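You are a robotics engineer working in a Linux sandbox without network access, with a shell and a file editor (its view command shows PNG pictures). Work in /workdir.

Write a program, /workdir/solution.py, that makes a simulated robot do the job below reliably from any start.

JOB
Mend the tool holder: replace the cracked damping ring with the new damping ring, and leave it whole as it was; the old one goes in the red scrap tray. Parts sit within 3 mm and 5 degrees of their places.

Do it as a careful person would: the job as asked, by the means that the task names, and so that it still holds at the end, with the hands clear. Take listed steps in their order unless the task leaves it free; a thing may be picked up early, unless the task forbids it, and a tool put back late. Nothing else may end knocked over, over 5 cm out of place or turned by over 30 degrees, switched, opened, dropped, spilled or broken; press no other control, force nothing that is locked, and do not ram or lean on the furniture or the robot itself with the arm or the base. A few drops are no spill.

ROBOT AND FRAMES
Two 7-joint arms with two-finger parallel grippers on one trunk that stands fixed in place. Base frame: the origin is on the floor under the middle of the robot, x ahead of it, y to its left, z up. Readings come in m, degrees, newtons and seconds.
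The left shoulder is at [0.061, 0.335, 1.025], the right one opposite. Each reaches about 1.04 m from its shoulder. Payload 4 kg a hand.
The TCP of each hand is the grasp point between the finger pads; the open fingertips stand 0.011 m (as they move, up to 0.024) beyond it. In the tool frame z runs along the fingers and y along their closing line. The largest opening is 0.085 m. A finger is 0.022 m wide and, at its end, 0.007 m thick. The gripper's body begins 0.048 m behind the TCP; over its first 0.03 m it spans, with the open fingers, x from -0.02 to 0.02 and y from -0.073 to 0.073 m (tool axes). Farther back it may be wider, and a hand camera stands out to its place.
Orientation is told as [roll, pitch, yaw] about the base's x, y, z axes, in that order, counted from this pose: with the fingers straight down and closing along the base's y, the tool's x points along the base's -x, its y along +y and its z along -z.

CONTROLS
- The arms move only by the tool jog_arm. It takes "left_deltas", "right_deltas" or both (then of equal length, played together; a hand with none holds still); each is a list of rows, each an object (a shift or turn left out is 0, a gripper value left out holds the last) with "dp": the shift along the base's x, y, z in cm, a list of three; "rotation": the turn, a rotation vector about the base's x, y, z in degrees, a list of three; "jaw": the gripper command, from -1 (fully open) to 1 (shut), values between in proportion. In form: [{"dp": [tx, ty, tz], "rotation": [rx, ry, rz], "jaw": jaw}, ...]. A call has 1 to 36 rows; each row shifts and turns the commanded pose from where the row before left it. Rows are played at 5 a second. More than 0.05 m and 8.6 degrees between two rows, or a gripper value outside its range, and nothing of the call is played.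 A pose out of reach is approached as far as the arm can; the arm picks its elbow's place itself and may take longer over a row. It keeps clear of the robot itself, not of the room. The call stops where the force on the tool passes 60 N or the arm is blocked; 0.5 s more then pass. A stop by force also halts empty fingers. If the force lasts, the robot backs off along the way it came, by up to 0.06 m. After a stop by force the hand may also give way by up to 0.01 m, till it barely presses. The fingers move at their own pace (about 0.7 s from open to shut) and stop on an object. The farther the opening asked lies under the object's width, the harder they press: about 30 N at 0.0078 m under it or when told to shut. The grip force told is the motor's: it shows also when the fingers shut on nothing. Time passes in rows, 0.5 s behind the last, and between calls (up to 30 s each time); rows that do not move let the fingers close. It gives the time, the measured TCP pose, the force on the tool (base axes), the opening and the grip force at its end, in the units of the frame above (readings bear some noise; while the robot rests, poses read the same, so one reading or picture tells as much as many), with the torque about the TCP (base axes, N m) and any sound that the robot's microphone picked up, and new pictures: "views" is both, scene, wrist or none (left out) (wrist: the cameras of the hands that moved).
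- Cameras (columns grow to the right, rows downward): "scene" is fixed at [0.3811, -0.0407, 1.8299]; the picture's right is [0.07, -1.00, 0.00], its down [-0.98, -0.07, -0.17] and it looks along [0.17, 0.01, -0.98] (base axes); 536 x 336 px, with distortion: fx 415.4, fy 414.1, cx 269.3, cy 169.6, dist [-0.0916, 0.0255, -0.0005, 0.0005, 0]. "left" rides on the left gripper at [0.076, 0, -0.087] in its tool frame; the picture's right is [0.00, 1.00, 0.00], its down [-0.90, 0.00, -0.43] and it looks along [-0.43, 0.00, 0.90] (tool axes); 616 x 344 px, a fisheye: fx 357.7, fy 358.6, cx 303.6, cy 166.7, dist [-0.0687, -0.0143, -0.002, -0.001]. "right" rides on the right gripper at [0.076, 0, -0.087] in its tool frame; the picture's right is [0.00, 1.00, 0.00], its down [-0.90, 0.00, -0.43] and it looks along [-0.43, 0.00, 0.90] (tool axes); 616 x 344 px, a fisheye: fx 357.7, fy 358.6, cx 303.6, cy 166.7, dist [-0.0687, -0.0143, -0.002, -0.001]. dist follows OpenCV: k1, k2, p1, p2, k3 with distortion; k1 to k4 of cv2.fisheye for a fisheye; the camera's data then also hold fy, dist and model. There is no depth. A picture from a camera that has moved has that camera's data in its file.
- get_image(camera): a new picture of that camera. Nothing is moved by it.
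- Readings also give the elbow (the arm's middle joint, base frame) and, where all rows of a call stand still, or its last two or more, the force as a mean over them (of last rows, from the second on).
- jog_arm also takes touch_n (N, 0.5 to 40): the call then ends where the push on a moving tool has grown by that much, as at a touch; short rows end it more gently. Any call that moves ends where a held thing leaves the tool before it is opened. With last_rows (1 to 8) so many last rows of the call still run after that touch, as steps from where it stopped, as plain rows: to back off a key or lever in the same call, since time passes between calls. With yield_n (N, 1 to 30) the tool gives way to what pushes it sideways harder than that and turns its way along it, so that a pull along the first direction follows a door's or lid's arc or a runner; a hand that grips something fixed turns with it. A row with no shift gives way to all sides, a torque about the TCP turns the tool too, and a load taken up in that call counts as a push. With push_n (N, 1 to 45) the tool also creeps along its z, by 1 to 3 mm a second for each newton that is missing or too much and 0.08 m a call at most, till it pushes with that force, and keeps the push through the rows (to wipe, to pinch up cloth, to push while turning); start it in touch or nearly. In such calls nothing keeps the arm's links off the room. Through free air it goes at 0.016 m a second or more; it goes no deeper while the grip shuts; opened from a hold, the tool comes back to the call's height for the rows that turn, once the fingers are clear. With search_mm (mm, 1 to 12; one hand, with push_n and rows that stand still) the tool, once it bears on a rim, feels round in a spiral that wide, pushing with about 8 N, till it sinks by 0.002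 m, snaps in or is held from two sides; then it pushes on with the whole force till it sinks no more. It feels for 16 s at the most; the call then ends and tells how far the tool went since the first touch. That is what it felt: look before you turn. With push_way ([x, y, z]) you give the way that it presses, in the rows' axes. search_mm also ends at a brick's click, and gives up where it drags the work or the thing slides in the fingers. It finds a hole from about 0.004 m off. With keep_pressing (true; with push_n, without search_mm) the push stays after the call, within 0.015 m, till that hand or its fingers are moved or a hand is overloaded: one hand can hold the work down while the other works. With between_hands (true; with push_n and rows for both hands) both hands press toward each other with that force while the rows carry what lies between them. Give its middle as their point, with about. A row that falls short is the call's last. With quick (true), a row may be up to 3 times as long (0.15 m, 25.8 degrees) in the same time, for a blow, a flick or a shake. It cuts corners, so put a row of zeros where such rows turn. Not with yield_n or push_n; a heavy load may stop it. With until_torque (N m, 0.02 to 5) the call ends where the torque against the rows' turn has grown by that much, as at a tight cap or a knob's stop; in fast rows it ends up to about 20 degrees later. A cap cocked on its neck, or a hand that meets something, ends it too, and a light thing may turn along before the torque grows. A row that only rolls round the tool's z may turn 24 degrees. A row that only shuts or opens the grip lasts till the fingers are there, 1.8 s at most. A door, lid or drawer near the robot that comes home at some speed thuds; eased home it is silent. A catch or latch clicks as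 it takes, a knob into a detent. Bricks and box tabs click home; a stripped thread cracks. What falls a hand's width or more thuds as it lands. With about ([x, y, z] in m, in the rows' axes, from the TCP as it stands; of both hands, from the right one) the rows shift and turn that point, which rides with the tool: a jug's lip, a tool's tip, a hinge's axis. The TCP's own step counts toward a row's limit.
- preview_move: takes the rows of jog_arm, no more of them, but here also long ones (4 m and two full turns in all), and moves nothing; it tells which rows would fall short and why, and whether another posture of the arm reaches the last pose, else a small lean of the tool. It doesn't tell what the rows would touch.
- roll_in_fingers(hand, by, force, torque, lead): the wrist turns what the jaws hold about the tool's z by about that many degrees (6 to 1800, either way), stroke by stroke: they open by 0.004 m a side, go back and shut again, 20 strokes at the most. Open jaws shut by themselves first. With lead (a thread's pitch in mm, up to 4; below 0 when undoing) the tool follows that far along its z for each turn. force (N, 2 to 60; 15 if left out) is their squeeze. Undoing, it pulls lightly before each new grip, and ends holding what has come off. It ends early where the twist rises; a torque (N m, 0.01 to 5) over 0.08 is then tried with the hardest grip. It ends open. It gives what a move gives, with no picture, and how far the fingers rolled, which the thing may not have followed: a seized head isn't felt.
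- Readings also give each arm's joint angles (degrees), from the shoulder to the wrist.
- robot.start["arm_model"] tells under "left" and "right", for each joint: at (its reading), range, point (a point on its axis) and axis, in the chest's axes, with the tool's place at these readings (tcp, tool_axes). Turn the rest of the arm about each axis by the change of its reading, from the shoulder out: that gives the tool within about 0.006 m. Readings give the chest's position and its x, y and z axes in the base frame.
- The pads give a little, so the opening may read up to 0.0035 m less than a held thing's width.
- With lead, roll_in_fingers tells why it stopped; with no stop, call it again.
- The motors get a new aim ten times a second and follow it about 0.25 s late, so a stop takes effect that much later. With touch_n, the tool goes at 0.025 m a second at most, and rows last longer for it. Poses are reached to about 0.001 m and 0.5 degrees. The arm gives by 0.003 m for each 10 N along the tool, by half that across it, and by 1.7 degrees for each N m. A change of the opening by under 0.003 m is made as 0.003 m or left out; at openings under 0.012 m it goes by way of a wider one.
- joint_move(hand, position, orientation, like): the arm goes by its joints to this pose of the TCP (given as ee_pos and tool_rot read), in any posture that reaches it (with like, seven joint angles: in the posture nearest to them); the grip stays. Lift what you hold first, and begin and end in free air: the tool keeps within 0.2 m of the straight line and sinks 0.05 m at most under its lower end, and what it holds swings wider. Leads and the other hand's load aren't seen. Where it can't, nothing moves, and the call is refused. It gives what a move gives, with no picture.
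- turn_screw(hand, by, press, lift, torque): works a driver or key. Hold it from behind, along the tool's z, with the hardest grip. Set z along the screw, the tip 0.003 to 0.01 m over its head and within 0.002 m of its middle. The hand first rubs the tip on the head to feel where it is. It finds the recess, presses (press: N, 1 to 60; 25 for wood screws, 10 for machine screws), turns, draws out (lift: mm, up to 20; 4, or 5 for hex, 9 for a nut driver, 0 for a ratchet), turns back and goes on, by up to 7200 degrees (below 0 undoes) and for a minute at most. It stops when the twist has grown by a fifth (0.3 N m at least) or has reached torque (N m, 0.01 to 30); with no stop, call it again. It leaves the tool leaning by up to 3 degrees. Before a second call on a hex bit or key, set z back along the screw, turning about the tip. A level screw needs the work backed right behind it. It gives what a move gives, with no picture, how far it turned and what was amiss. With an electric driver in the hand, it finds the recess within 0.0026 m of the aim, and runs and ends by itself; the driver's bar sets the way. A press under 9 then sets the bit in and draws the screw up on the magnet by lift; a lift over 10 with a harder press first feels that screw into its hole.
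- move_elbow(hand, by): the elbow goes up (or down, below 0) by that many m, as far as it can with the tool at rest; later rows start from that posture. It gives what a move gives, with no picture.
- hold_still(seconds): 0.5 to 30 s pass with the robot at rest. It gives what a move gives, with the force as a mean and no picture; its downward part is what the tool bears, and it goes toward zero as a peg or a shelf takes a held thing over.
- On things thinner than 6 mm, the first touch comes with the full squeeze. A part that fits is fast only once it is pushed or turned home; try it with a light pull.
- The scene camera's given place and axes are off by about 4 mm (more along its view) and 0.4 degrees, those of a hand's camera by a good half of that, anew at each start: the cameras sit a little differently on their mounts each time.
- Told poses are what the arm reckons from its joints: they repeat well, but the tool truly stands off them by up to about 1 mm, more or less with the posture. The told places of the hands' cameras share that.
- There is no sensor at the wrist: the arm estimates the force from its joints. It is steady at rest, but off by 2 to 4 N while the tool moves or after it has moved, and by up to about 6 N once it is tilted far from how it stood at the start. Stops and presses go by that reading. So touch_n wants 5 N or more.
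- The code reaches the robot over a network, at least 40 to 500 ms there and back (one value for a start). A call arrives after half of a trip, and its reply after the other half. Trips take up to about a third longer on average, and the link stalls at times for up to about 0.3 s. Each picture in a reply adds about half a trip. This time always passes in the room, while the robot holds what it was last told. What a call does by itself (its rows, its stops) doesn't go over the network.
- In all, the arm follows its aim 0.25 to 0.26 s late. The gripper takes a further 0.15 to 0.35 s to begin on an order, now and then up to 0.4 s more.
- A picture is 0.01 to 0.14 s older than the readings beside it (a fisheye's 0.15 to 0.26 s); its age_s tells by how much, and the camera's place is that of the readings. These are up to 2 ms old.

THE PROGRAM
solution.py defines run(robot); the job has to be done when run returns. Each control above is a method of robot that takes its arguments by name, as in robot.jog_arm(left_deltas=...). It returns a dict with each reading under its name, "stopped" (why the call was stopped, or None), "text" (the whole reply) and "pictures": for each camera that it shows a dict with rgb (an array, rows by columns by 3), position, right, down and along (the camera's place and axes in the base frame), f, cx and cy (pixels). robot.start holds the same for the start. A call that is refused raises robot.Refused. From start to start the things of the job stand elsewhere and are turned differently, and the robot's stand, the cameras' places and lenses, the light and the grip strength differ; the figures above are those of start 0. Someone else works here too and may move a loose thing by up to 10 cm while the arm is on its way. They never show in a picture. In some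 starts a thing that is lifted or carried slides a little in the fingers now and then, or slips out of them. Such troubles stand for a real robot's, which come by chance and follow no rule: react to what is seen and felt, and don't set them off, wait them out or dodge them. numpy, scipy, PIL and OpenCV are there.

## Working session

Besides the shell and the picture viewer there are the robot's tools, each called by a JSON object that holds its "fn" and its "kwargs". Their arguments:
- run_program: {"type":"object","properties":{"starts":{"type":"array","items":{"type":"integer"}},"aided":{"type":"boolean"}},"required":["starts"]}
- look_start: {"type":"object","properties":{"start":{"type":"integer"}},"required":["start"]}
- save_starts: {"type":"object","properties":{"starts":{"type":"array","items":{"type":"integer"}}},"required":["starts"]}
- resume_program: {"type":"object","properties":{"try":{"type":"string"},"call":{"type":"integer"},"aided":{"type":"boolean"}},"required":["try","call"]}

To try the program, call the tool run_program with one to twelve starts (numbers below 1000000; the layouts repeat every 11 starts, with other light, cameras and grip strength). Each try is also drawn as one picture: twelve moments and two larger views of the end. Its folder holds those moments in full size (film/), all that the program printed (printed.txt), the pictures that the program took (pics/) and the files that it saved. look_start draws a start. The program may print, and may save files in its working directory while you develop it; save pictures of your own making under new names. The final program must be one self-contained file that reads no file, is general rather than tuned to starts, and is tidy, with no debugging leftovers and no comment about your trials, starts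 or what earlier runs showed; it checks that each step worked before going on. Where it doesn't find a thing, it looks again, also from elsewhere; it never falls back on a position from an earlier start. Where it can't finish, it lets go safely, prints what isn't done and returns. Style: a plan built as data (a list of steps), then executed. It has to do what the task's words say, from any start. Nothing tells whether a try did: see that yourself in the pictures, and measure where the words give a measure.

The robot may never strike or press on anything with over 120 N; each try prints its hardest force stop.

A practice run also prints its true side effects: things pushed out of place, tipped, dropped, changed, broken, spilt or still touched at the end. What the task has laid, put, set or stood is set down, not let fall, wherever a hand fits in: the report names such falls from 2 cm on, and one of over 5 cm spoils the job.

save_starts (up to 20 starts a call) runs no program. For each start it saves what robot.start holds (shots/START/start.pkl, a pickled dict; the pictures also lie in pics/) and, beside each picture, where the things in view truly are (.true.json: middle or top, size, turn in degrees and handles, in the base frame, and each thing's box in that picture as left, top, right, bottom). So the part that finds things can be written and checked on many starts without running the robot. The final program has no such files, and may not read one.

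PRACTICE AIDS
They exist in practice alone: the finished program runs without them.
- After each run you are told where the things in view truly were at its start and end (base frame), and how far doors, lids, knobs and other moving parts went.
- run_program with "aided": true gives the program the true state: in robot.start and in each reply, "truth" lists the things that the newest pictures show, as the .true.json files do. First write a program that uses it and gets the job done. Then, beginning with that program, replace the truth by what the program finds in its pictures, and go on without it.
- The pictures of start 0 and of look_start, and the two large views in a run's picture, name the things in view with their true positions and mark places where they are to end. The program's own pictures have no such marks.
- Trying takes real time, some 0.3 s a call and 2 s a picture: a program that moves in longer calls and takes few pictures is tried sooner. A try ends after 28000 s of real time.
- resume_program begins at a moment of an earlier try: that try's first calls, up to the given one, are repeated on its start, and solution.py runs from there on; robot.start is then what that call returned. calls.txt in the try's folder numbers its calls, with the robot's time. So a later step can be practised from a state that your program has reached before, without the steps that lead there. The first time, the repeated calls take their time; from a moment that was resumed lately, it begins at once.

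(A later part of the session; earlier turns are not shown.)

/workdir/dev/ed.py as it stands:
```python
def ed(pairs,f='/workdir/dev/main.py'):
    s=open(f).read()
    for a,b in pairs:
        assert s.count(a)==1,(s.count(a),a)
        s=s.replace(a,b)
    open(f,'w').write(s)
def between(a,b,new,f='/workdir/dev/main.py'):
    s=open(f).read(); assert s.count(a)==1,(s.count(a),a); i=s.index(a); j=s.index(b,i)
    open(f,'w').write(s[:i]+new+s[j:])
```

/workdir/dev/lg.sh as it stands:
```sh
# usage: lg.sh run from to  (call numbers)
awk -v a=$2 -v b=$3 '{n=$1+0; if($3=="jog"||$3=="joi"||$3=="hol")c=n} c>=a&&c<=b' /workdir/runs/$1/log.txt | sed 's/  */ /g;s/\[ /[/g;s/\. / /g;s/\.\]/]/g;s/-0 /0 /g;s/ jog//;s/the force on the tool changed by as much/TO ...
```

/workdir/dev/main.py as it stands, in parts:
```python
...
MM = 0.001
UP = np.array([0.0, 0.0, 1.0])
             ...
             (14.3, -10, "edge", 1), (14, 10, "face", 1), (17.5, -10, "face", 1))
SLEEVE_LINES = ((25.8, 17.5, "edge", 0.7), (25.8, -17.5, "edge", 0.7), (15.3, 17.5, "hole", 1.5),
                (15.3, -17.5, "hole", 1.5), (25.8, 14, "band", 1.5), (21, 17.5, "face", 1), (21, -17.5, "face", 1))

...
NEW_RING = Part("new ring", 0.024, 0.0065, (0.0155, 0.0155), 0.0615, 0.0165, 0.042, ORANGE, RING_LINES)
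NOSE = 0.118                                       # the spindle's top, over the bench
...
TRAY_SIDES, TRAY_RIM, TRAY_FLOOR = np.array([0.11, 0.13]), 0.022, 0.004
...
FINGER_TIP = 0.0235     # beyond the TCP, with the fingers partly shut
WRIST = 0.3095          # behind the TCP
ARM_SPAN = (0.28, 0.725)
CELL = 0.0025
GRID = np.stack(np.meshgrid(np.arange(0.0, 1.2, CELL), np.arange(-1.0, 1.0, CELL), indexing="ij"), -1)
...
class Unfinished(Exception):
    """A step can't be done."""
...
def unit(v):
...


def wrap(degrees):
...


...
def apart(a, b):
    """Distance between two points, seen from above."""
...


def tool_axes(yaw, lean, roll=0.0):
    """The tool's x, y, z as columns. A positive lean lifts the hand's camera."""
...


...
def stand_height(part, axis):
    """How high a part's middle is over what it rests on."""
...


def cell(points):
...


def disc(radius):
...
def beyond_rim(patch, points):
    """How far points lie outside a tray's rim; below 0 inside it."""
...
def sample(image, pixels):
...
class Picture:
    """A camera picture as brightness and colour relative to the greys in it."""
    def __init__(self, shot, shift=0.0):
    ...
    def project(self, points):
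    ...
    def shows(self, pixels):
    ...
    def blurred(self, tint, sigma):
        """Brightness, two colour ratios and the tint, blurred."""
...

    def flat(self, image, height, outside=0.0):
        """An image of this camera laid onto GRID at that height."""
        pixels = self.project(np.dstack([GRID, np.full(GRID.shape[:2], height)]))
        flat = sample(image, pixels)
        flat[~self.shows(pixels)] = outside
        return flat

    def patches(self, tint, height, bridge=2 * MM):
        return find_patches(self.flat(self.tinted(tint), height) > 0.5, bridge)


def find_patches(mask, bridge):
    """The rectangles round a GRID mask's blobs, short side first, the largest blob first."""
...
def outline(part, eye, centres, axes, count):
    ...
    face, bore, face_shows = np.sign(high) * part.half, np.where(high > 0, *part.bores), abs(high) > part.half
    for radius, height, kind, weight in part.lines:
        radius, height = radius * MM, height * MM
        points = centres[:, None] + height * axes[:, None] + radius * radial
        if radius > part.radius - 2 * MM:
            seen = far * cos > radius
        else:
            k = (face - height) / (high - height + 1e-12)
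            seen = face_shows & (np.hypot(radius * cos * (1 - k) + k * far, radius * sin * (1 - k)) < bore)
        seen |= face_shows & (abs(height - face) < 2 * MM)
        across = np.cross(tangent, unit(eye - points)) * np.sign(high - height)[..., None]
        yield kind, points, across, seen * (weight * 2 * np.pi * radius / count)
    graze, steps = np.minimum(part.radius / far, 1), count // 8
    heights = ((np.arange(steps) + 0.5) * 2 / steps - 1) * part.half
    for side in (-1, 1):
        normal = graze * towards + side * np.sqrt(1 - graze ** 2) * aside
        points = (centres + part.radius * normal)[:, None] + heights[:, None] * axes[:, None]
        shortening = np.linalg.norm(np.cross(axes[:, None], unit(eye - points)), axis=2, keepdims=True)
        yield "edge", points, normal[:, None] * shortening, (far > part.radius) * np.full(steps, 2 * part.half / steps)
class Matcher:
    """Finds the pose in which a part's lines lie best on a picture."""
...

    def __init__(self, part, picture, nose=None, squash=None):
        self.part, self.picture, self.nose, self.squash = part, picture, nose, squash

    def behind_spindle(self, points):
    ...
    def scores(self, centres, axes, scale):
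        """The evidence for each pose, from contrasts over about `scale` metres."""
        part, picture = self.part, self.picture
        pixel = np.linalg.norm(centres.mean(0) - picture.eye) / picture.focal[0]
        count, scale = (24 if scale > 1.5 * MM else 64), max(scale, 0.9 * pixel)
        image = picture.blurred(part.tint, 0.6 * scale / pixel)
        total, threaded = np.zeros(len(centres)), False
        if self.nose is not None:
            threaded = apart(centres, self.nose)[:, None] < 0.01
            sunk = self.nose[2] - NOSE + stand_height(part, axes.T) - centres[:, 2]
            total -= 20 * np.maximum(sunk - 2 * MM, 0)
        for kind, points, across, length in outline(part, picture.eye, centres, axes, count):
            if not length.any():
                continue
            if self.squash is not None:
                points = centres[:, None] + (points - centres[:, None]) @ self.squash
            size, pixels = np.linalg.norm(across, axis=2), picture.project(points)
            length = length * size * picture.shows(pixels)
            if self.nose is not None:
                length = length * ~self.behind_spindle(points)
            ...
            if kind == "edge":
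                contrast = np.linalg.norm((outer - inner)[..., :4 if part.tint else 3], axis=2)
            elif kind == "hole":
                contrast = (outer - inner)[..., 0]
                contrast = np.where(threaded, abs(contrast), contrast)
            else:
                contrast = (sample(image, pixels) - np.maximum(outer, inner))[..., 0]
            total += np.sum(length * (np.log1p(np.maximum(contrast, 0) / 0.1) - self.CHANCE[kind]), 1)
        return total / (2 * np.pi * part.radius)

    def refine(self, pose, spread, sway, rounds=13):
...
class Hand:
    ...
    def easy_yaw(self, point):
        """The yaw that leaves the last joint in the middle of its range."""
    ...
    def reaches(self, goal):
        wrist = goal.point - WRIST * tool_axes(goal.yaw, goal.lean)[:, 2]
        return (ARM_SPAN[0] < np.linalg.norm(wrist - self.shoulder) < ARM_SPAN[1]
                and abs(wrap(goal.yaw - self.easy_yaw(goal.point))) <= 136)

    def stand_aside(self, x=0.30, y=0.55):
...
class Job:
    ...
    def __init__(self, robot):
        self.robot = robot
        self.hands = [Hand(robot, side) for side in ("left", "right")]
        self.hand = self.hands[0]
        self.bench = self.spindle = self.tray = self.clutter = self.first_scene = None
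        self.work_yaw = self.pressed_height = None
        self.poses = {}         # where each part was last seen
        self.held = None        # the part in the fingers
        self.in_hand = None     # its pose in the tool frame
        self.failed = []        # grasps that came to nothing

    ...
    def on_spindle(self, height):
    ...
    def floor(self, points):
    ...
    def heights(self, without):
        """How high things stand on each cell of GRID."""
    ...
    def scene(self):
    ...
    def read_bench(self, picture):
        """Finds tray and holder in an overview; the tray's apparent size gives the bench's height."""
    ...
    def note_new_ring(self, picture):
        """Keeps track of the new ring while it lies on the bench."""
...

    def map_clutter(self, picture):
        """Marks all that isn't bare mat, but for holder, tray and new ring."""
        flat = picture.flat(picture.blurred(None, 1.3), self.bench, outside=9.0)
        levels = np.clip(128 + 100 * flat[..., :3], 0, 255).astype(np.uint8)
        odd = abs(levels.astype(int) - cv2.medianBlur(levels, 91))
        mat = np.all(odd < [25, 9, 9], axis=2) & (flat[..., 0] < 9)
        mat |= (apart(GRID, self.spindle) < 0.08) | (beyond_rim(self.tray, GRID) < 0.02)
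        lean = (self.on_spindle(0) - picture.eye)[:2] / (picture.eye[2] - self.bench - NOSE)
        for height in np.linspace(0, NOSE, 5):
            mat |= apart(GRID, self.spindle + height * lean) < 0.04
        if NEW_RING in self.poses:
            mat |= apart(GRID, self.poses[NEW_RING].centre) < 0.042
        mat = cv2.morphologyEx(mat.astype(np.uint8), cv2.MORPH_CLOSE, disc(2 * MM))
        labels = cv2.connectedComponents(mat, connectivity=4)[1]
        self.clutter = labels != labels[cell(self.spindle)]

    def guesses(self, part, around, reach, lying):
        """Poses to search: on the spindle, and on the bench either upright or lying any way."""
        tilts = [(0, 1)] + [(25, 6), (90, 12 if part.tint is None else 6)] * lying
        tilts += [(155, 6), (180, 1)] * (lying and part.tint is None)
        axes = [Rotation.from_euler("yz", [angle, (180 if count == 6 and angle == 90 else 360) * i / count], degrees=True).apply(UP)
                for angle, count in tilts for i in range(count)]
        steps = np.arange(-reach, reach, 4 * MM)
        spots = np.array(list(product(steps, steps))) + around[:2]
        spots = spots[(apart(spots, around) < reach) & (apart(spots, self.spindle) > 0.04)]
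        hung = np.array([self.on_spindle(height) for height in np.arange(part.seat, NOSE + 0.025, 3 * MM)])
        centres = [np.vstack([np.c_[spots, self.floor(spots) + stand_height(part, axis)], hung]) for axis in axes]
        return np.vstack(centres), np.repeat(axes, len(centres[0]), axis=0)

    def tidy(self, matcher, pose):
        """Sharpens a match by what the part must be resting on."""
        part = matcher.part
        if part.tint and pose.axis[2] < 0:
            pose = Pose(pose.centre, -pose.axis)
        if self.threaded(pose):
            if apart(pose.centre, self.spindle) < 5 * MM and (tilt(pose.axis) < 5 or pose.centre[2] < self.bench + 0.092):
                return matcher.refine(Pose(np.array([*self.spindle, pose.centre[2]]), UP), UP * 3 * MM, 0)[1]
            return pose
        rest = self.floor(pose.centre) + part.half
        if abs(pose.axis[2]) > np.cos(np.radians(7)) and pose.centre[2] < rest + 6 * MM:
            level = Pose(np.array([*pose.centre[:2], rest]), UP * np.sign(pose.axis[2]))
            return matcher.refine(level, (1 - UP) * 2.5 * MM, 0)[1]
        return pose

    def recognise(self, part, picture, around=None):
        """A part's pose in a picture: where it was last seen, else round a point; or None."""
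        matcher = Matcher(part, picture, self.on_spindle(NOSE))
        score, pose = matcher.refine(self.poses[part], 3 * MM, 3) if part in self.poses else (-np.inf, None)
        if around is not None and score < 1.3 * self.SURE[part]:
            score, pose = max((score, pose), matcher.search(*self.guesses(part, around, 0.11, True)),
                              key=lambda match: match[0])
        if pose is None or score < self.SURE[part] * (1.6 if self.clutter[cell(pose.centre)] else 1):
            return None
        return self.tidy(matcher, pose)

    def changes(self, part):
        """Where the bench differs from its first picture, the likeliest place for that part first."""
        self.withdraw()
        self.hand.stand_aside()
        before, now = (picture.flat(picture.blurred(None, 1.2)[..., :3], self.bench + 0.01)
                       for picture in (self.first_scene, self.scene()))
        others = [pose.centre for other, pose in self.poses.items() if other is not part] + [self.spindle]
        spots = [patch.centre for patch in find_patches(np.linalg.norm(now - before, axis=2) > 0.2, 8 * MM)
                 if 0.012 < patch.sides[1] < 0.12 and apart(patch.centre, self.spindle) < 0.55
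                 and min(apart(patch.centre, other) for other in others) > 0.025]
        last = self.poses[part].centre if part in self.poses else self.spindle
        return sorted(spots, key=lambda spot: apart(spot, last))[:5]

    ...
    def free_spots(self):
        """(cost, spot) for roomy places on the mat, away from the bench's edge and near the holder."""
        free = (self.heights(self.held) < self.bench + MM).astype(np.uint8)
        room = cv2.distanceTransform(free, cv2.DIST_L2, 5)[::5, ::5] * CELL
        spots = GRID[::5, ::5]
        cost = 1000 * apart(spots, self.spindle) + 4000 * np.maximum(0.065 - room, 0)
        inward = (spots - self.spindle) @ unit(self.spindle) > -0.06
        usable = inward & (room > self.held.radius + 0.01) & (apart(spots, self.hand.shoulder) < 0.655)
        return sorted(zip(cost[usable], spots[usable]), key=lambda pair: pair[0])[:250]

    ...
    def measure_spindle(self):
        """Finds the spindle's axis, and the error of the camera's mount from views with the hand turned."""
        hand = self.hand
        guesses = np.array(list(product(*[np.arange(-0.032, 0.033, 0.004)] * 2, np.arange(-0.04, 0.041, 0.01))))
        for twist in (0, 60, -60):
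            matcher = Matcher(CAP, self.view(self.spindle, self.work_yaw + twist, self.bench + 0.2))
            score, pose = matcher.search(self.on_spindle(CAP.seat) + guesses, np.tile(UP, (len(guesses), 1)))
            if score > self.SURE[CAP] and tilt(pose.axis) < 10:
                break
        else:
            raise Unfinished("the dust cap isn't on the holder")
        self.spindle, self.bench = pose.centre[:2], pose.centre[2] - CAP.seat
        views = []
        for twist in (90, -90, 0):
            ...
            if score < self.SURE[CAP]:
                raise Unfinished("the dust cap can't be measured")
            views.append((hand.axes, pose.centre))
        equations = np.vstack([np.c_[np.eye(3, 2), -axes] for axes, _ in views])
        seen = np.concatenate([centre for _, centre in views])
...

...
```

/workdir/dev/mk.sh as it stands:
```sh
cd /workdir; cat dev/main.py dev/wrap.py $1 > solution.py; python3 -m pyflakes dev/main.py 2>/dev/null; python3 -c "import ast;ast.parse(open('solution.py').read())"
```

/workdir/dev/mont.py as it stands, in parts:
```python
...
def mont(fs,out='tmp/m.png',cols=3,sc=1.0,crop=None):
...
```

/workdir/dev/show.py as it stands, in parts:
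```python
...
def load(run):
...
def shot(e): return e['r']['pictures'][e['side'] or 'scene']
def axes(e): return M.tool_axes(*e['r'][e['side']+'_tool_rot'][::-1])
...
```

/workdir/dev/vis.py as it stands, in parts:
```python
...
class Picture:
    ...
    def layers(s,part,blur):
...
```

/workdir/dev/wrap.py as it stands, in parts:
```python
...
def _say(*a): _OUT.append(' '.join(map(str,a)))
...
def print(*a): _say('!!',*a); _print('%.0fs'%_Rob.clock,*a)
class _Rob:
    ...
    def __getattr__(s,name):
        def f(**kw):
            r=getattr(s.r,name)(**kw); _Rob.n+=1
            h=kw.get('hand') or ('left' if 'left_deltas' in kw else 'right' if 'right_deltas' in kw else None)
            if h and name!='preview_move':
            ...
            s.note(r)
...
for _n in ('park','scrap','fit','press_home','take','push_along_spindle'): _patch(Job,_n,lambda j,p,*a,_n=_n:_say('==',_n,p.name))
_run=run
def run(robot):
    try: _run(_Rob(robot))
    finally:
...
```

```bash
cd /workdir && cat > tmp/a.py <<'E'
import sys; sys.path.insert(0,'dev')
from show import *
L=load('021_start9')
for e in L:
    if e['n'] in (59,63,70,72,76): print(e['n'],e['r']['left_joint angles'],e['r']['left_elbow'],e['r']['left_ee_pos'],e['r']['left_tool_rot'])
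s=pickle.load(open('shots/0/start.pkl','rb'))
for j in s['arm_model']['left']['joints'] if 'joints' in s['arm_model']['left'] else [s['arm_model']['left']]: print(j)
E
python3 tmp/a.py; grep -rn "preview" runs/*/printed.txt | head -5; sh dev/lg.sh 021_start5 66 84
```

```text
59 [-3.2, 50.0, -22.3, 39.7, 17.0, 92.3, 13.5] [0.3798, 0.354, 1.2969] [0.6877, 0.2886, 1.0022] [-0.1, 0.0, 155.7]
63 [-32.7, 37.8, -40.0, 96.4, 8.8, 23.0, 28.8] [0.2709, 0.473, 1.36] [0.6736, 0.2977, 0.9348] [0.0, 35.2, 149.5]
70 [-33.9, 32.8, -42.7, 89.9, 6.0, 34.0, 28.6] [0.2418, 0.461, 1.3809] [0.6752, 0.2957, 1.0061] [0.1, 35.1, 149.5]
72 [3.3, 52.8, -7.1, 38.4, 15.6, 117.3, 20.5] [0.3951, 0.316, 1.28] [0.5661, 0.3341, 1.0063] [0.2, -29.8, 154.0]
76 [11.9, 52.2, 21.6, 37.8, -2.2, 117.8, 30.8] [0.3882, 0.2668, 1.2811] [0.566, 0.3342, 1.02] [-0.3, -29.4, 154.3]
{'at': [12.98, 18.79, -23.64, 70.15, 7.42, 92.52, 144.87], 'range': [[-175.0, 175.0], [-126.0, 126.0], [-175.0, 175.0], [2.0, 145.0], [-175.0, 175.0], [-117.0, 117.0], [-175.0, 175.0]], 'point': [[0.06, 0.33, -0.1284], [0.0612, 0.3352, 0.0], [0.1287, 0.3262, 0.1992], [0.191, 0.3059, 0.3992], [0.3576, 0.1808, 0.4091], [0.444, 0.1197, 0.4138], [0.4439, 0.1196, 0.2463]], 'axis': [[0.0, 0.0, -1.0], [0.2246, 0.9745, 0.0], [0.3139, -0.0724, 0.9467], [0.5756, 0.8074, -0.1292], [0.8168, -0.5753, 0.0439], [0.5758, 0.8176, -0.0002], [-0.0001, -0.0002, -1.0]], 'slides': [False, False, False, False, False, False, False], 'tcp': [0.4439, 0.1195, 0.1043], 'tool_axes': [[-1.0, 0.0005, 0.0001], [0.0005, 1.0, -0.0002], [-0.0001, -0.0002, -1.0]]}
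 66 127.8 [619.2 -59.9 1001 ] [0 0 -153] F [1 -2 1] w 68.0 gf 0.2 
 67 128.8 [620.7 -59.8 1001.7] [0 0 -153] F [0 -1 2] w 68.0 gf 0.0 
 68 132.6 [620.9 -59 922.7] [0 0 -153] F [1 -1 2] w 68.0 gf 0.0 {t9} 
 69 134.5 [620.9 -59.2 922.9] [0 0 -153] F [2 -1 3] w 47.9 gf 29.6 
 70 135.9 [620.9 -59.2 922.9] [0 0 -153] F [2 -1 3] w 47.9 gf 29.9 
 71 137.3 [621 -59.7 935.6] [0 0 -153] F [0 0 0] w 47.9 gf 30.0 
 T cracked damping ring [0.62, -0.06, 0.925] yaw -90.0 tilt 1
 72 138.6 [620.7 -58.9 993.4] [0 0 -153] F [0 -1 1] w 32.5 gf 1.4 the held thing left the tool; the comman 
 T cracked damping ring [0.62, -0.06, 0.912] yaw -89.0 tilt 0
 73 140.0 [620.8 -59 993 ] [0 0 -153] F [2 0 3] w 0.0 gf 24.1 
!! the cracked ring slipped out; trying again
 74 141.0 [620.8 -59 1015 ] [0 0 -153] F [-1 -2 2] w 0.0 gf 24.3 
 75 142.6 [620.3 -58.9 1015.3] [0 0 -153] F [-1 -2 1] w 75.1 gf 0.1 
 76 143.7 [620.4 -58.9 1015.3] [0 0 -153] F [0 -2 2] w 75.1 gf 0.0 
 77 144.7 [620.4 -58.9 1015.2] [0 0 -153] F [-1 -2 2] w 75.1 gf 0.1 V 
 REC cracked ring [0.48, 2.28, 2.32, 2.25, 1.83, 1.94, 2.21] [620.3 -59.5 909.7] tilt 0 dir 0 ERR [0.3 0.5 -2.3] ttilt 0
== take cracked ring
 78 150.5 [620.4 -58.9 1015.2] [0 0 -153] F [-1 -2 2] w 66.5 gf 0.0 
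 79 151.5 [621 -60.3 1015.3] [0 0 -153] F [1 -2 3] w 66.5 gf 0.0 
 80 155.9 [620.5 -59.9 921.4] [0 0 -153] F [0 -1 2] w 66.5 gf 0.1 {t9} 
 81 157.6 [620.5 -60 921.8] [0 0 -153] F [0 -1 2] w 47.9 gf 29.3 
 82 159.0 [620.5 -60 921.8] [0 0 -153] F [0 -1 2] w 47.9 gf 29.5 
 83 160.4 [620.5 -60 934.4] [0 0 -153] F [0 0 1] w 47.9 gf 29.1 
 T cracked damping ring [0.62, -0.06, 0.925] yaw -89.0 tilt 2
 84 162.9 [620.6 -59.8 1001.5] [0 0 -153] F [1 -1 1] w 29.2 gf 26.7 
 T cracked damping ring [0.62, -0.06, 0.989] yaw -90.0 tilt 0
```

```bash
cd /workdir && cat dev/tsurvey.py; cat > tmp/a.py <<'E'
import sys; sys.path.insert(0,'dev')
from show import *
import os
class R:
    start=pickle.load(open('shots/0/start.pkl','rb'))
ims=[]
for d in sorted(glob.glob('runs/02[01]_*')):
    L=load(os.path.basename(d)); e=L[0]
    j=M.Job(R); pic=M.Picture(shot(e)); ok=j.read_bench(pic); j.note_new_ring(pic); j.map_clutter(pic)
    H=np.dstack([M.GRID,np.full(M.GRID.shape[:2],j.bench)]); px=pic.project(H)
    im=M.sample(shot(e)['rgb'][...,::-1].copy(),px); im=(255*(im/255.)**0.7).astype(np.uint8)
    im[j.clutter,0]=255
    i,k=M.cell(j.spindle); im=cv2.copyMakeBorder(im,200,200,200,200,0)[i+200-110:i+200+130,k+200-160:k+200+160][::-1,::-1].copy()
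    cv2.putText(im,d[-7:],(3,14),0,0.5,(0,255,255),1); ims.append(im)
mont(ims,cols=4,sc=1.4)
E
python3 tmp/a.py
```

```text
import sys,pickle,glob,json; sys.path.insert(0,'dev')
from main import *; from mont import mont
np.set_printoptions(precision=1,suppress=True,linewidth=200)
class R: pass
ims=[]
for s in range(11):
    r=R(); r.start=pickle.load(open(f'shots/{s}/start.pkl','rb')); j=Job(r); p=Picture(r.start['pictures']['scene'])
    T={t['name']:t for t in json.load(open(glob.glob(f'shots/{s}/pics/*scene.true.json')[0]))['things']}
    ok=j.read_bench(p)
    if not ok: print(s,'fail',j.bench,[(q.sides*1000) for q in p.patches(RED,0.868)[:2]],[(q.centre*100,q.sides*1000) for q in p.patches(GREEN,0.858,0.02)[:4]]); continue
    j.note_new_ring(p); j.map_clutter(p)
    print(s,round(j.bench,3),(j.spindle-T['dust cap']['centre'][:2])*1000,(j.tray.centre-T['red scrap tray']['centre'][:2])*1000,j.tray.sides*1000,np.degrees(j.tray.angle).round(),(j.poses[NEW_RING].centre[:2]-T['new damping ring']['centre'][:2])*1000 if NEW_RING in j.poses else None)
    im=p.flat(r.start['pictures']['scene']['rgb'][:,:,::-1].copy(),j.bench); h=j.heights(None)>j.bench+0.001
    im[h]=im[h]*0.6+np.array([100,0,0]); i,k=cell(j.spindle); ims.append(cv2.getRectSubPix(im,(300,240),(float(k),float(i)+20)))
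mont(ims,cols=4,sc=1.2)
```

View /workdir/tmp/m.png

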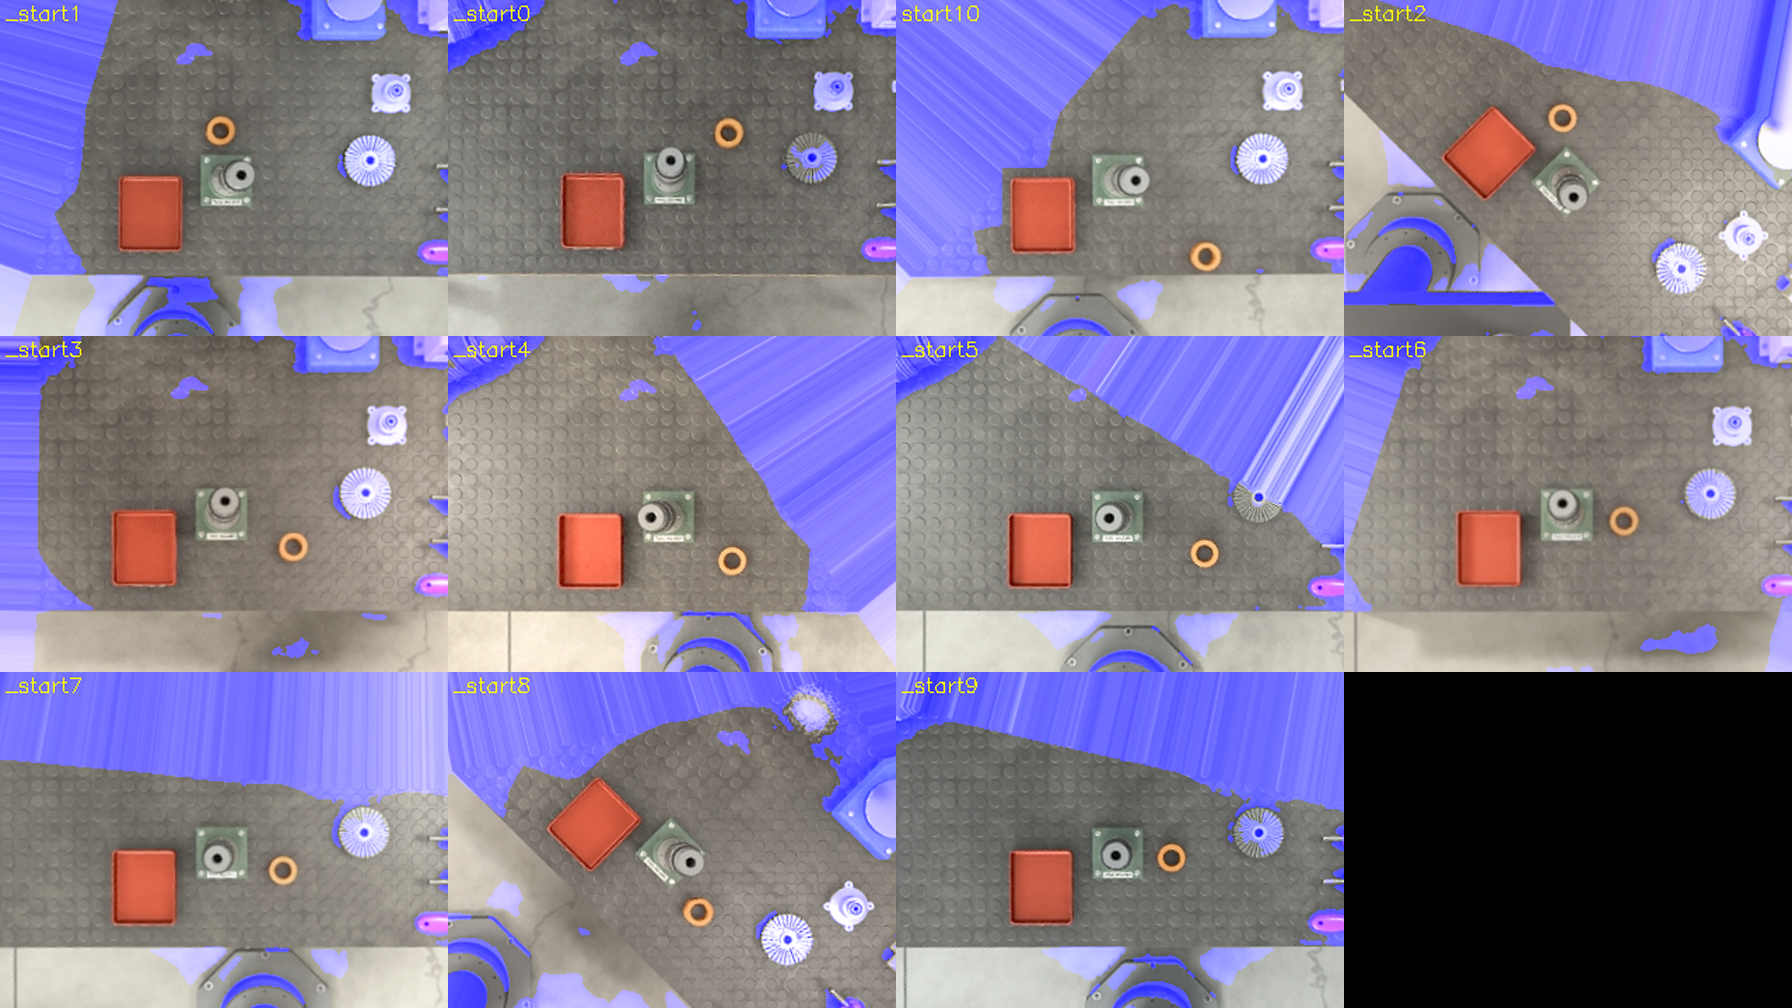

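```bash
cd /workdir && cat > tmp/e.py <<'E'
import sys; sys.path.insert(0,'dev')
from ed import *
ed([
("""SLEEVE_LINES = ((25.8, 17.5, "edge", 0.7), (25.8, -17.5, "edge", 0.7), (15.3, 17.5, "hole", 1.5),
                (15.3, -17.5, "hole", 1.5), (25.8, 14, "band", 1.5), (21, 17.5, "face", 1), (21, -17.5, "face", 1))""",
"""SLEEVE_LINES = ((25.8, 17.5, "edge", 0.7), (25.8, -17.5, "edge", 0.7), (15.2, 17.5, "hole", 1.5),
                (15.2, -17.5, "hole", 1.5), (25.8, 14.6, "band", 2.5), (21, 17.5, "face", 1), (21, -17.5, "face", 1))"""),
("""            seen = face_shows & (np.hypot(radius * cos * (1 - k) + k * far, radius * sin * (1 - k)) < bore)
""","""            seen = face_shows & (np.hypot(radius * cos * (1 - k) + k * far, radius * sin * (1 - k)) < bore)
            seen &= abs(height - face) < 0.025
"""),
("""    def __init__(self, part, picture, nose=None, squash=None):
        self.part, self.picture, self.nose, self.squash = part, picture, nose, squash
""","""    def __init__(self, part, picture, nose=None, oddness=None, squash=None):
        self.part, self.picture, self.nose, self.oddness, self.squash = part, picture, nose, oddness, squash
"""),
("""        total, threaded = np.zeros(len(centres)), False
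        if self.nose is not None:
            threaded = apart(centres, self.nose)[:, None] < 0.01
            sunk = self.nose[2] - NOSE + stand_height(part, axes.T) - centres[:, 2]
            total -= 20 * np.maximum(sunk - 2 * MM, 0)
""","""        threaded = self.nose is not None and apart(centres, self.nose)[:, None] < 0.01
        total = np.zeros(len(centres))
"""),
("""        return total / (2 * np.pi * part.radius)
""","""        return total / (2 * np.pi * part.radius) - (self.oddness(part, centres, axes) if self.oddness else 0)
"""),
("""    def flat(self, image, height, outside=0.0):
        \"\"\"An image of this camera laid onto GRID at that height.\"\"\"
        pixels = self.project(np.dstack([GRID, np.full(GRID.shape[:2], height)]))
        flat = sample(image, pixels)
        flat[~self.shows(pixels)] = outside
        return flat

    def patches(self, tint, height, bridge=2 * MM):
        return find_patches(self.flat(self.tinted(tint), height) > 0.5, bridge)
""","""    def flat(self, image, height):
        \"\"\"An image of this camera, or its upper rows, laid onto GRID at that height; and the cells it covers.\"\"\"
        pixels = self.project(np.dstack([GRID, np.full(GRID.shape[:2], height)]))
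        steep = apart(GRID, self.eye) < 1.6 * (self.eye[2] - height)
        return sample(image, pixels), self.shows(pixels) & steep & (pixels[..., 1] < len(image))

    def patches(self, tint, height, bridge=2 * MM):
        tinted, covered = self.flat(self.tinted(tint), height)
        return find_patches(covered & (tinted > 0.5), bridge)
"""),
("""        wrist = goal.point - WRIST * tool_axes(goal.yaw, goal.lean)[:, 2]
        return (ARM_SPAN[0] < np.linalg.norm(wrist - self.shoulder) < ARM_SPAN[1]
                and abs(wrap(goal.yaw - self.easy_yaw(goal.point))) <= 136)
""","""        \"\"\"Whether a pose is within the arm's span and the ranges of its wrist, with the elbow up.\"\"\"
        pointing = tool_axes(goal.yaw, goal.lean)[:, 2]
        arm = goal.point - WRIST * pointing - self.shoulder
        span = np.linalg.norm(arm)
        if not ARM_SPAN[0] < span < ARM_SPAN[1] or abs(wrap(goal.yaw - self.easy_yaw(goal.point))) > 136:
            return False
        droop = np.arccos((span ** 2 + FOREARM ** 2 - UPPER_ARM ** 2) / (2 * span * FOREARM))
        forearm = np.cos(droop) * unit(arm) - np.sin(droop) * unit(UP - arm * arm[2] / span ** 2)
        return np.degrees(np.arccos(forearm @ pointing)) < 112
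"""),
("""WRIST = 0.3095          # behind the TCP
""","""UPPER_ARM, FOREARM, WRIST = 0.42, 0.314, 0.3095      # the last from wrist to TCP
"""),
("""        self.bench = self.spindle = self.tray = self.clutter = self.first_scene = None
""","""        self.bench = self.spindle = self.tray = self.first_scene = None
        self.seen, self.clutter = np.zeros((2, *GRID.shape[:2]), bool)
"""),
("""        matcher = Matcher(part, picture, self.on_spindle(NOSE))
""","""        matcher = Matcher(part, picture, self.on_spindle(NOSE), self.oddness)
"""),
("""    def tidy(self, matcher, pose):""","""    def oddness(self, part, centres, axes):
        \"\"\"A penalty for poses in which a part wouldn't rest by itself, on the bench or on the spindle.\"\"\"
        hovering = centres[:, 2] - self.floor(centres) - stand_height(part, axes.T)
        askew = apart(axes, UP) / 0.2
        lying = abs(hovering) / 0.012 + np.minimum(askew, abs(axes[:, 2]) / 0.2)
        threaded = apart(centres, self.spindle) / 0.008 + askew
        return 0.3 * self.SURE[part] * np.minimum(np.minimum(lying, threaded), 1) + 100 * np.maximum(-hovering - 3 * MM, 0)

    def tidy(self, matcher, pose):"""),
("""        before, now = (picture.flat(picture.blurred(None, 1.2)[..., :3], self.bench + 0.01)
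                       for picture in (self.first_scene, self.scene()))
""","""        (before, covered), (now, _) = (picture.flat(picture.blurred(None, 1.2)[..., :3], self.bench + 0.01)
                                       for picture in (self.first_scene, self.scene()))
"""),
("find_patches(np.linalg.norm(now - before, axis=2) > 0.2, 8 * MM)","find_patches(covered & (np.linalg.norm(now - before, axis=2) > 0.2), 8 * MM)"),
("""        free = (self.heights(self.held) < self.bench + MM).astype(np.uint8)
""","""        free = (self.seen & (self.heights(self.held) < self.bench + MM)).astype(np.uint8)
"""),
("""        cost = 1000 * apart(spots, self.spindle) + 4000 * np.maximum(0.065 - room, 0)
        inward = (spots - self.spindle) @ unit(self.spindle) > -0.06
        usable = inward & (room > self.held.radius + 0.01) & (apart(spots, self.hand.shoulder) < 0.655)
""","""        forward = (self.spindle - spots) @ unit(self.spindle)
        cost = 1000 * apart(spots, self.spindle) + 4000 * np.maximum(0.065 - room, 0) + 3000 * np.maximum(forward - 0.04, 0)
        usable = (forward < 0.1) & (room > self.held.radius + 0.005) & (apart(spots, self.hand.shoulder) < 0.65)
"""),
("""                raise Unfinished("the dust cap can't be measured")
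""","""                raise Unfinished("the dust cap can't be measured")
            self.map_clutter(matcher.picture)
"""),
])
between("    def map_clutter(self, picture):","    def guesses(",'''    def map_clutter(self, picture):
        """Marks what isn't bare mat, holder, tray or new ring, on the cells that no picture has shown yet."""
        image = picture.layers[:len(picture.layers) // 2] if picture.fisheye else picture.layers
        flat, fresh = picture.flat(image, self.bench)
        levels = np.clip(128 + 100 * cv2.GaussianBlur(flat, (0, 0), 1.3), 0, 255).astype(np.uint8)
        odd = np.any(abs(levels.astype(int) - cv2.medianBlur(levels, 91)) > [25, 9, 9], axis=2)
        odd &= (apart(GRID, self.spindle) > 0.08) & (beyond_rim(self.tray, GRID) > 0.02)
        if NEW_RING in self.poses:
            odd &= apart(GRID, self.poses[NEW_RING].centre) > 0.042
        for height in np.linspace(0, NOSE, 12):
            scale = (picture.eye[2] - self.bench) / (picture.eye[2] - self.bench - height)
            fresh &= apart(GRID, picture.eye[:2] + scale * (self.spindle - picture.eye[:2])) > 0.04 * scale
        odd = cv2.morphologyEx((odd & fresh).astype(np.uint8), cv2.MORPH_OPEN, disc(2 * MM))
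        self.clutter |= ~self.seen & (cv2.morphologyEx(odd, cv2.MORPH_CLOSE, disc(0.025)) > 0)
        self.seen |= fresh

''')
E
python3 tmp/e.py; sh dev/mk.sh
cat > tmp/a.py <<'E'
import sys; sys.path.insert(0,'dev')
from show import *
import os
class R:
    start=pickle.load(open('shots/0/start.pkl','rb'))
ims=[]
for d in sorted(glob.glob('runs/02[01]_*')):
    L=load(os.path.basename(d)); e=L[0]
    j=M.Job(R); pic=M.Picture(shot(e)); ok=j.read_bench(pic); j.note_new_ring(pic); j.map_clutter(pic)
    H=np.dstack([M.GRID,np.full(M.GRID.shape[:2],j.bench)]); px=pic.project(H)
    im=M.sample(shot(e)['rgb'][...,::-1].copy(),px); im=(255*(im/255.)**0.7).astype(np.uint8)
    for e in L[3:6]: j.map_clutter(M.Picture(shot(e)))
    im[j.clutter,0]=255; im[~j.seen]//=3
    i,k=M.cell(j.spindle); im=cv2.copyMakeBorder(im,200,200,200,200,0)[i+200-110:i+200+130,k+200-160:k+200+160][::-1,::-1].copy()
    cv2.putText(im,d[-7:],(3,14),0,0.5,(0,255,255),1); ims.append(im)
mont(ims,cols=4,sc=1.2)
E
python3 tmp/a.py
```

```text
(no output)
```

View /workdir/tmp/m.png

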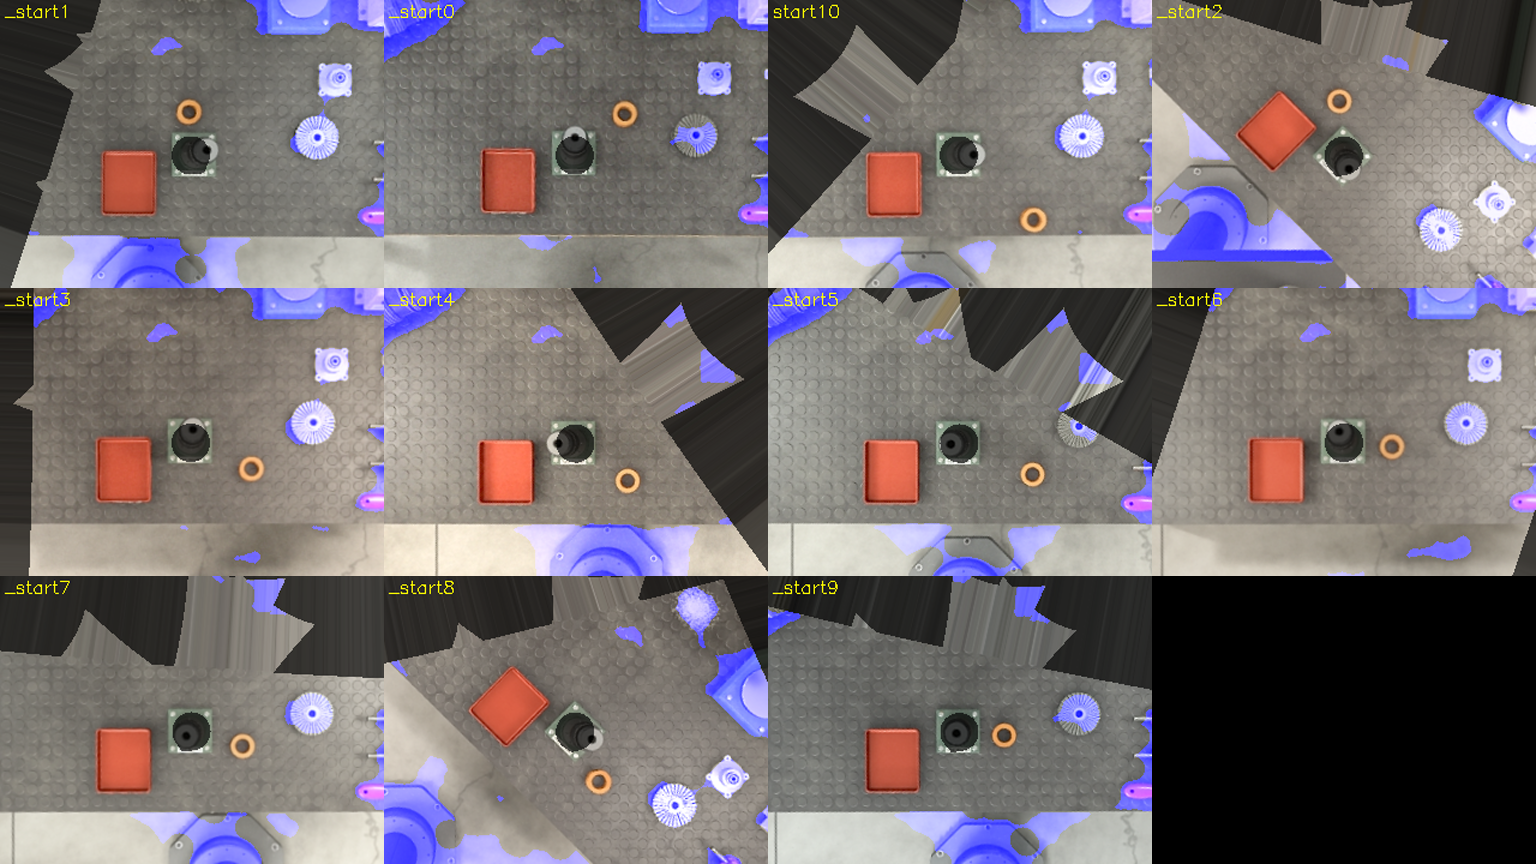

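```bash
cd /workdir && cat > tmp/e.py <<'E'
import sys; sys.path.insert(0,'dev')
from ed import *
ed([("""        levels = np.clip(128 + 100 * cv2.GaussianBlur(flat, (0, 0), 1.3), 0, 255).astype(np.uint8)
        odd = np.any(abs(levels.astype(int) - cv2.medianBlur(levels, 91)) > [25, 9, 9], axis=2)
""","""        levels = np.clip(128 + 100 * flat, 0, 255).astype(np.uint8)
        odd = np.any(cv2.GaussianBlur(cv2.absdiff(levels, cv2.medianBlur(levels, 91)), (0, 0), 2) > [19, 9, 9], axis=2)
""")])
ed([("""        def f(**kw):
            r=getattr(s.r,name)(**kw); _Rob.n+=1
""","""        def f(**kw):
            r=_fault(s.r,name,kw); _Rob.n+=1
"""),
("""_run=run
def run(robot):
""","""_P={};_MAXF=0;_F=dict(n=0,jaw=0)
def _fault(r,name,kw):
    j=_J[0]; key=next((k for k in kw if k.endswith('_deltas')),None)
    if name=='jog_arm':
        rows=kw[key]
        for row in rows: _F['jaw']=row.get('jaw',_F['jaw'])
        if j and j.held and len(rows)>=4 and 'dp' in rows[0] and len(kw)==1 and _F['n']<_MAXF and _F['rng'].random()<_P.get(j.held.name,0):
            _F['n']+=1; k=int(_F['rng'].integers(0,len(rows)-2)); _say('!! FAULT',j.held.name,k,len(rows))
            rows=[dict(x) for x in rows[:k+4]]; rows[k]['jaw']=1-2*(2*j.held.radius+0.007)/0.085
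            r.jog_arm(**{key:rows}); out=r.jog_arm(**{key:[{'jaw':_F['jaw']}]}); _Rob.n+=1
            out['stopped']='the held thing left the tool'; return out
    return getattr(r,name)(**kw)
_run=run
def run(robot):
    _F['rng']=np.random.default_rng(int(robot.start['pictures']['scene']['rgb'][::9,::9].sum()))
""")],'/workdir/dev/wrap.py')
E
python3 tmp/e.py; python3 tmp/a.py
cat > dev/f1.py <<'E'
_P={'dust cap':0.5,'locking sleeve':0.5,'new ring':0.3,'cracked ring':0.3};_MAXF=3
E
sh dev/mk.sh dev/f1.py
```

```text
(no output)
```

View /workdir/tmp/m.png

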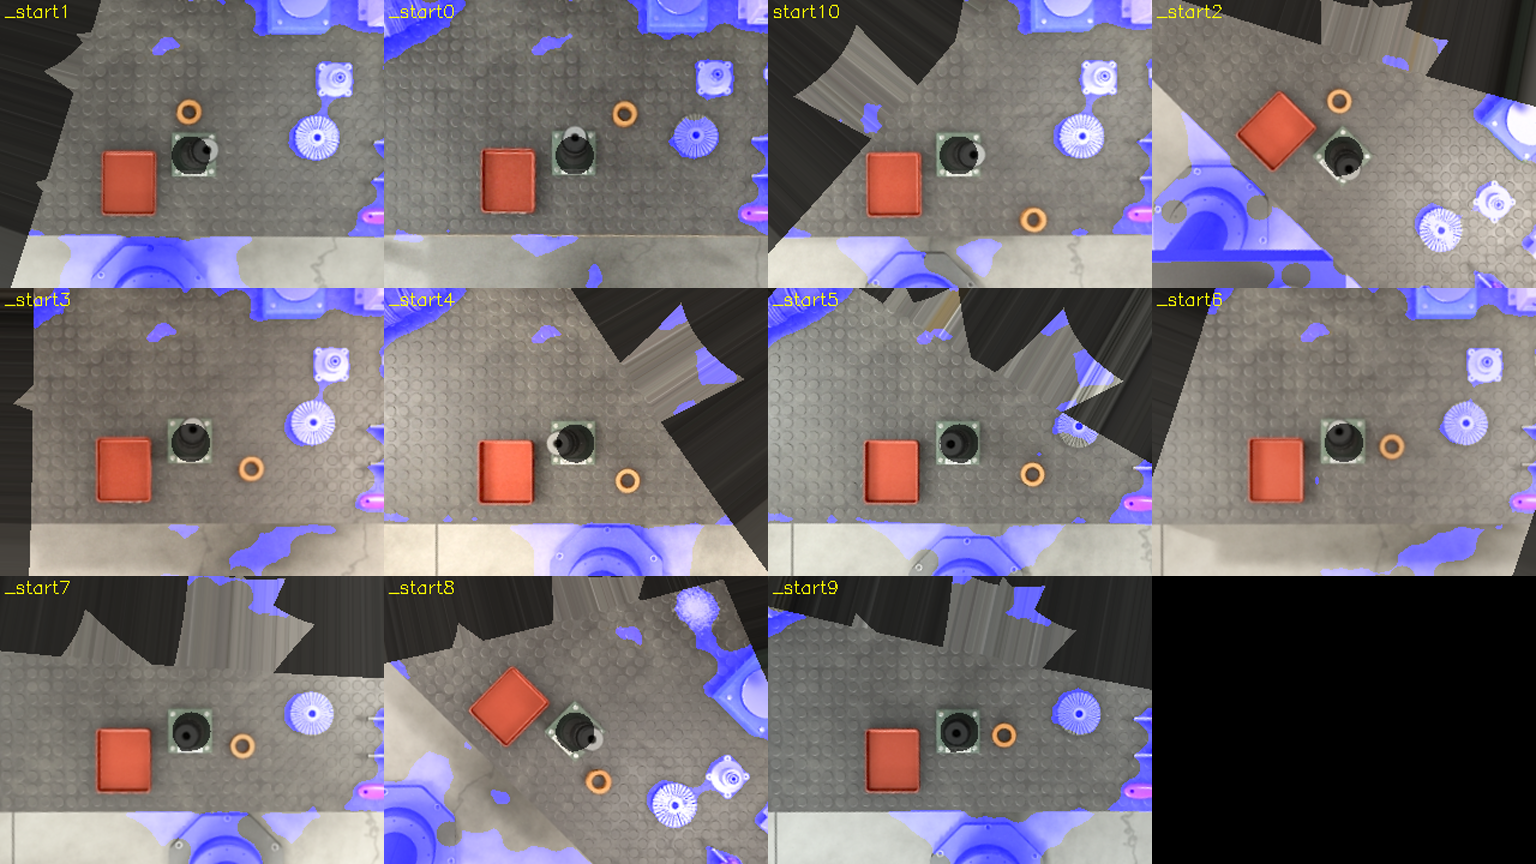

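```bash
cd /workdir && cat > tmp/e.py <<'E'
import sys; sys.path.insert(0,'dev')
from ed import *
ed([("""            scale = (picture.eye[2] - self.bench) / (picture.eye[2] - self.bench - height)
            fresh &= apart(GRID, picture.eye[:2] + scale * (self.spindle - picture.eye[:2])) > 0.04 * scale
        odd = cv2.morphologyEx((odd & fresh).astype(np.uint8), cv2.MORPH_OPEN, disc(2 * MM))
""","""            sight = GRID + (picture.eye[:2] - GRID) * height / (picture.eye[2] - self.bench)
            fresh &= apart(sight, self.spindle) > 0.04
            if height < TRAY_RIM:
                odd &= beyond_rim(self.tray, sight) > 0.02
        odd = cv2.morphologyEx((odd & fresh).astype(np.uint8), cv2.MORPH_OPEN, disc(5 * MM))
"""),
("        odd &= (apart(GRID, self.spindle) > 0.08) & (beyond_rim(self.tray, GRID) > 0.02)\n","        odd &= apart(GRID, self.spindle) > 0.08\n")])
E
python3 tmp/e.py; sh dev/mk.sh dev/f1.py
```

```text
(no output)
```

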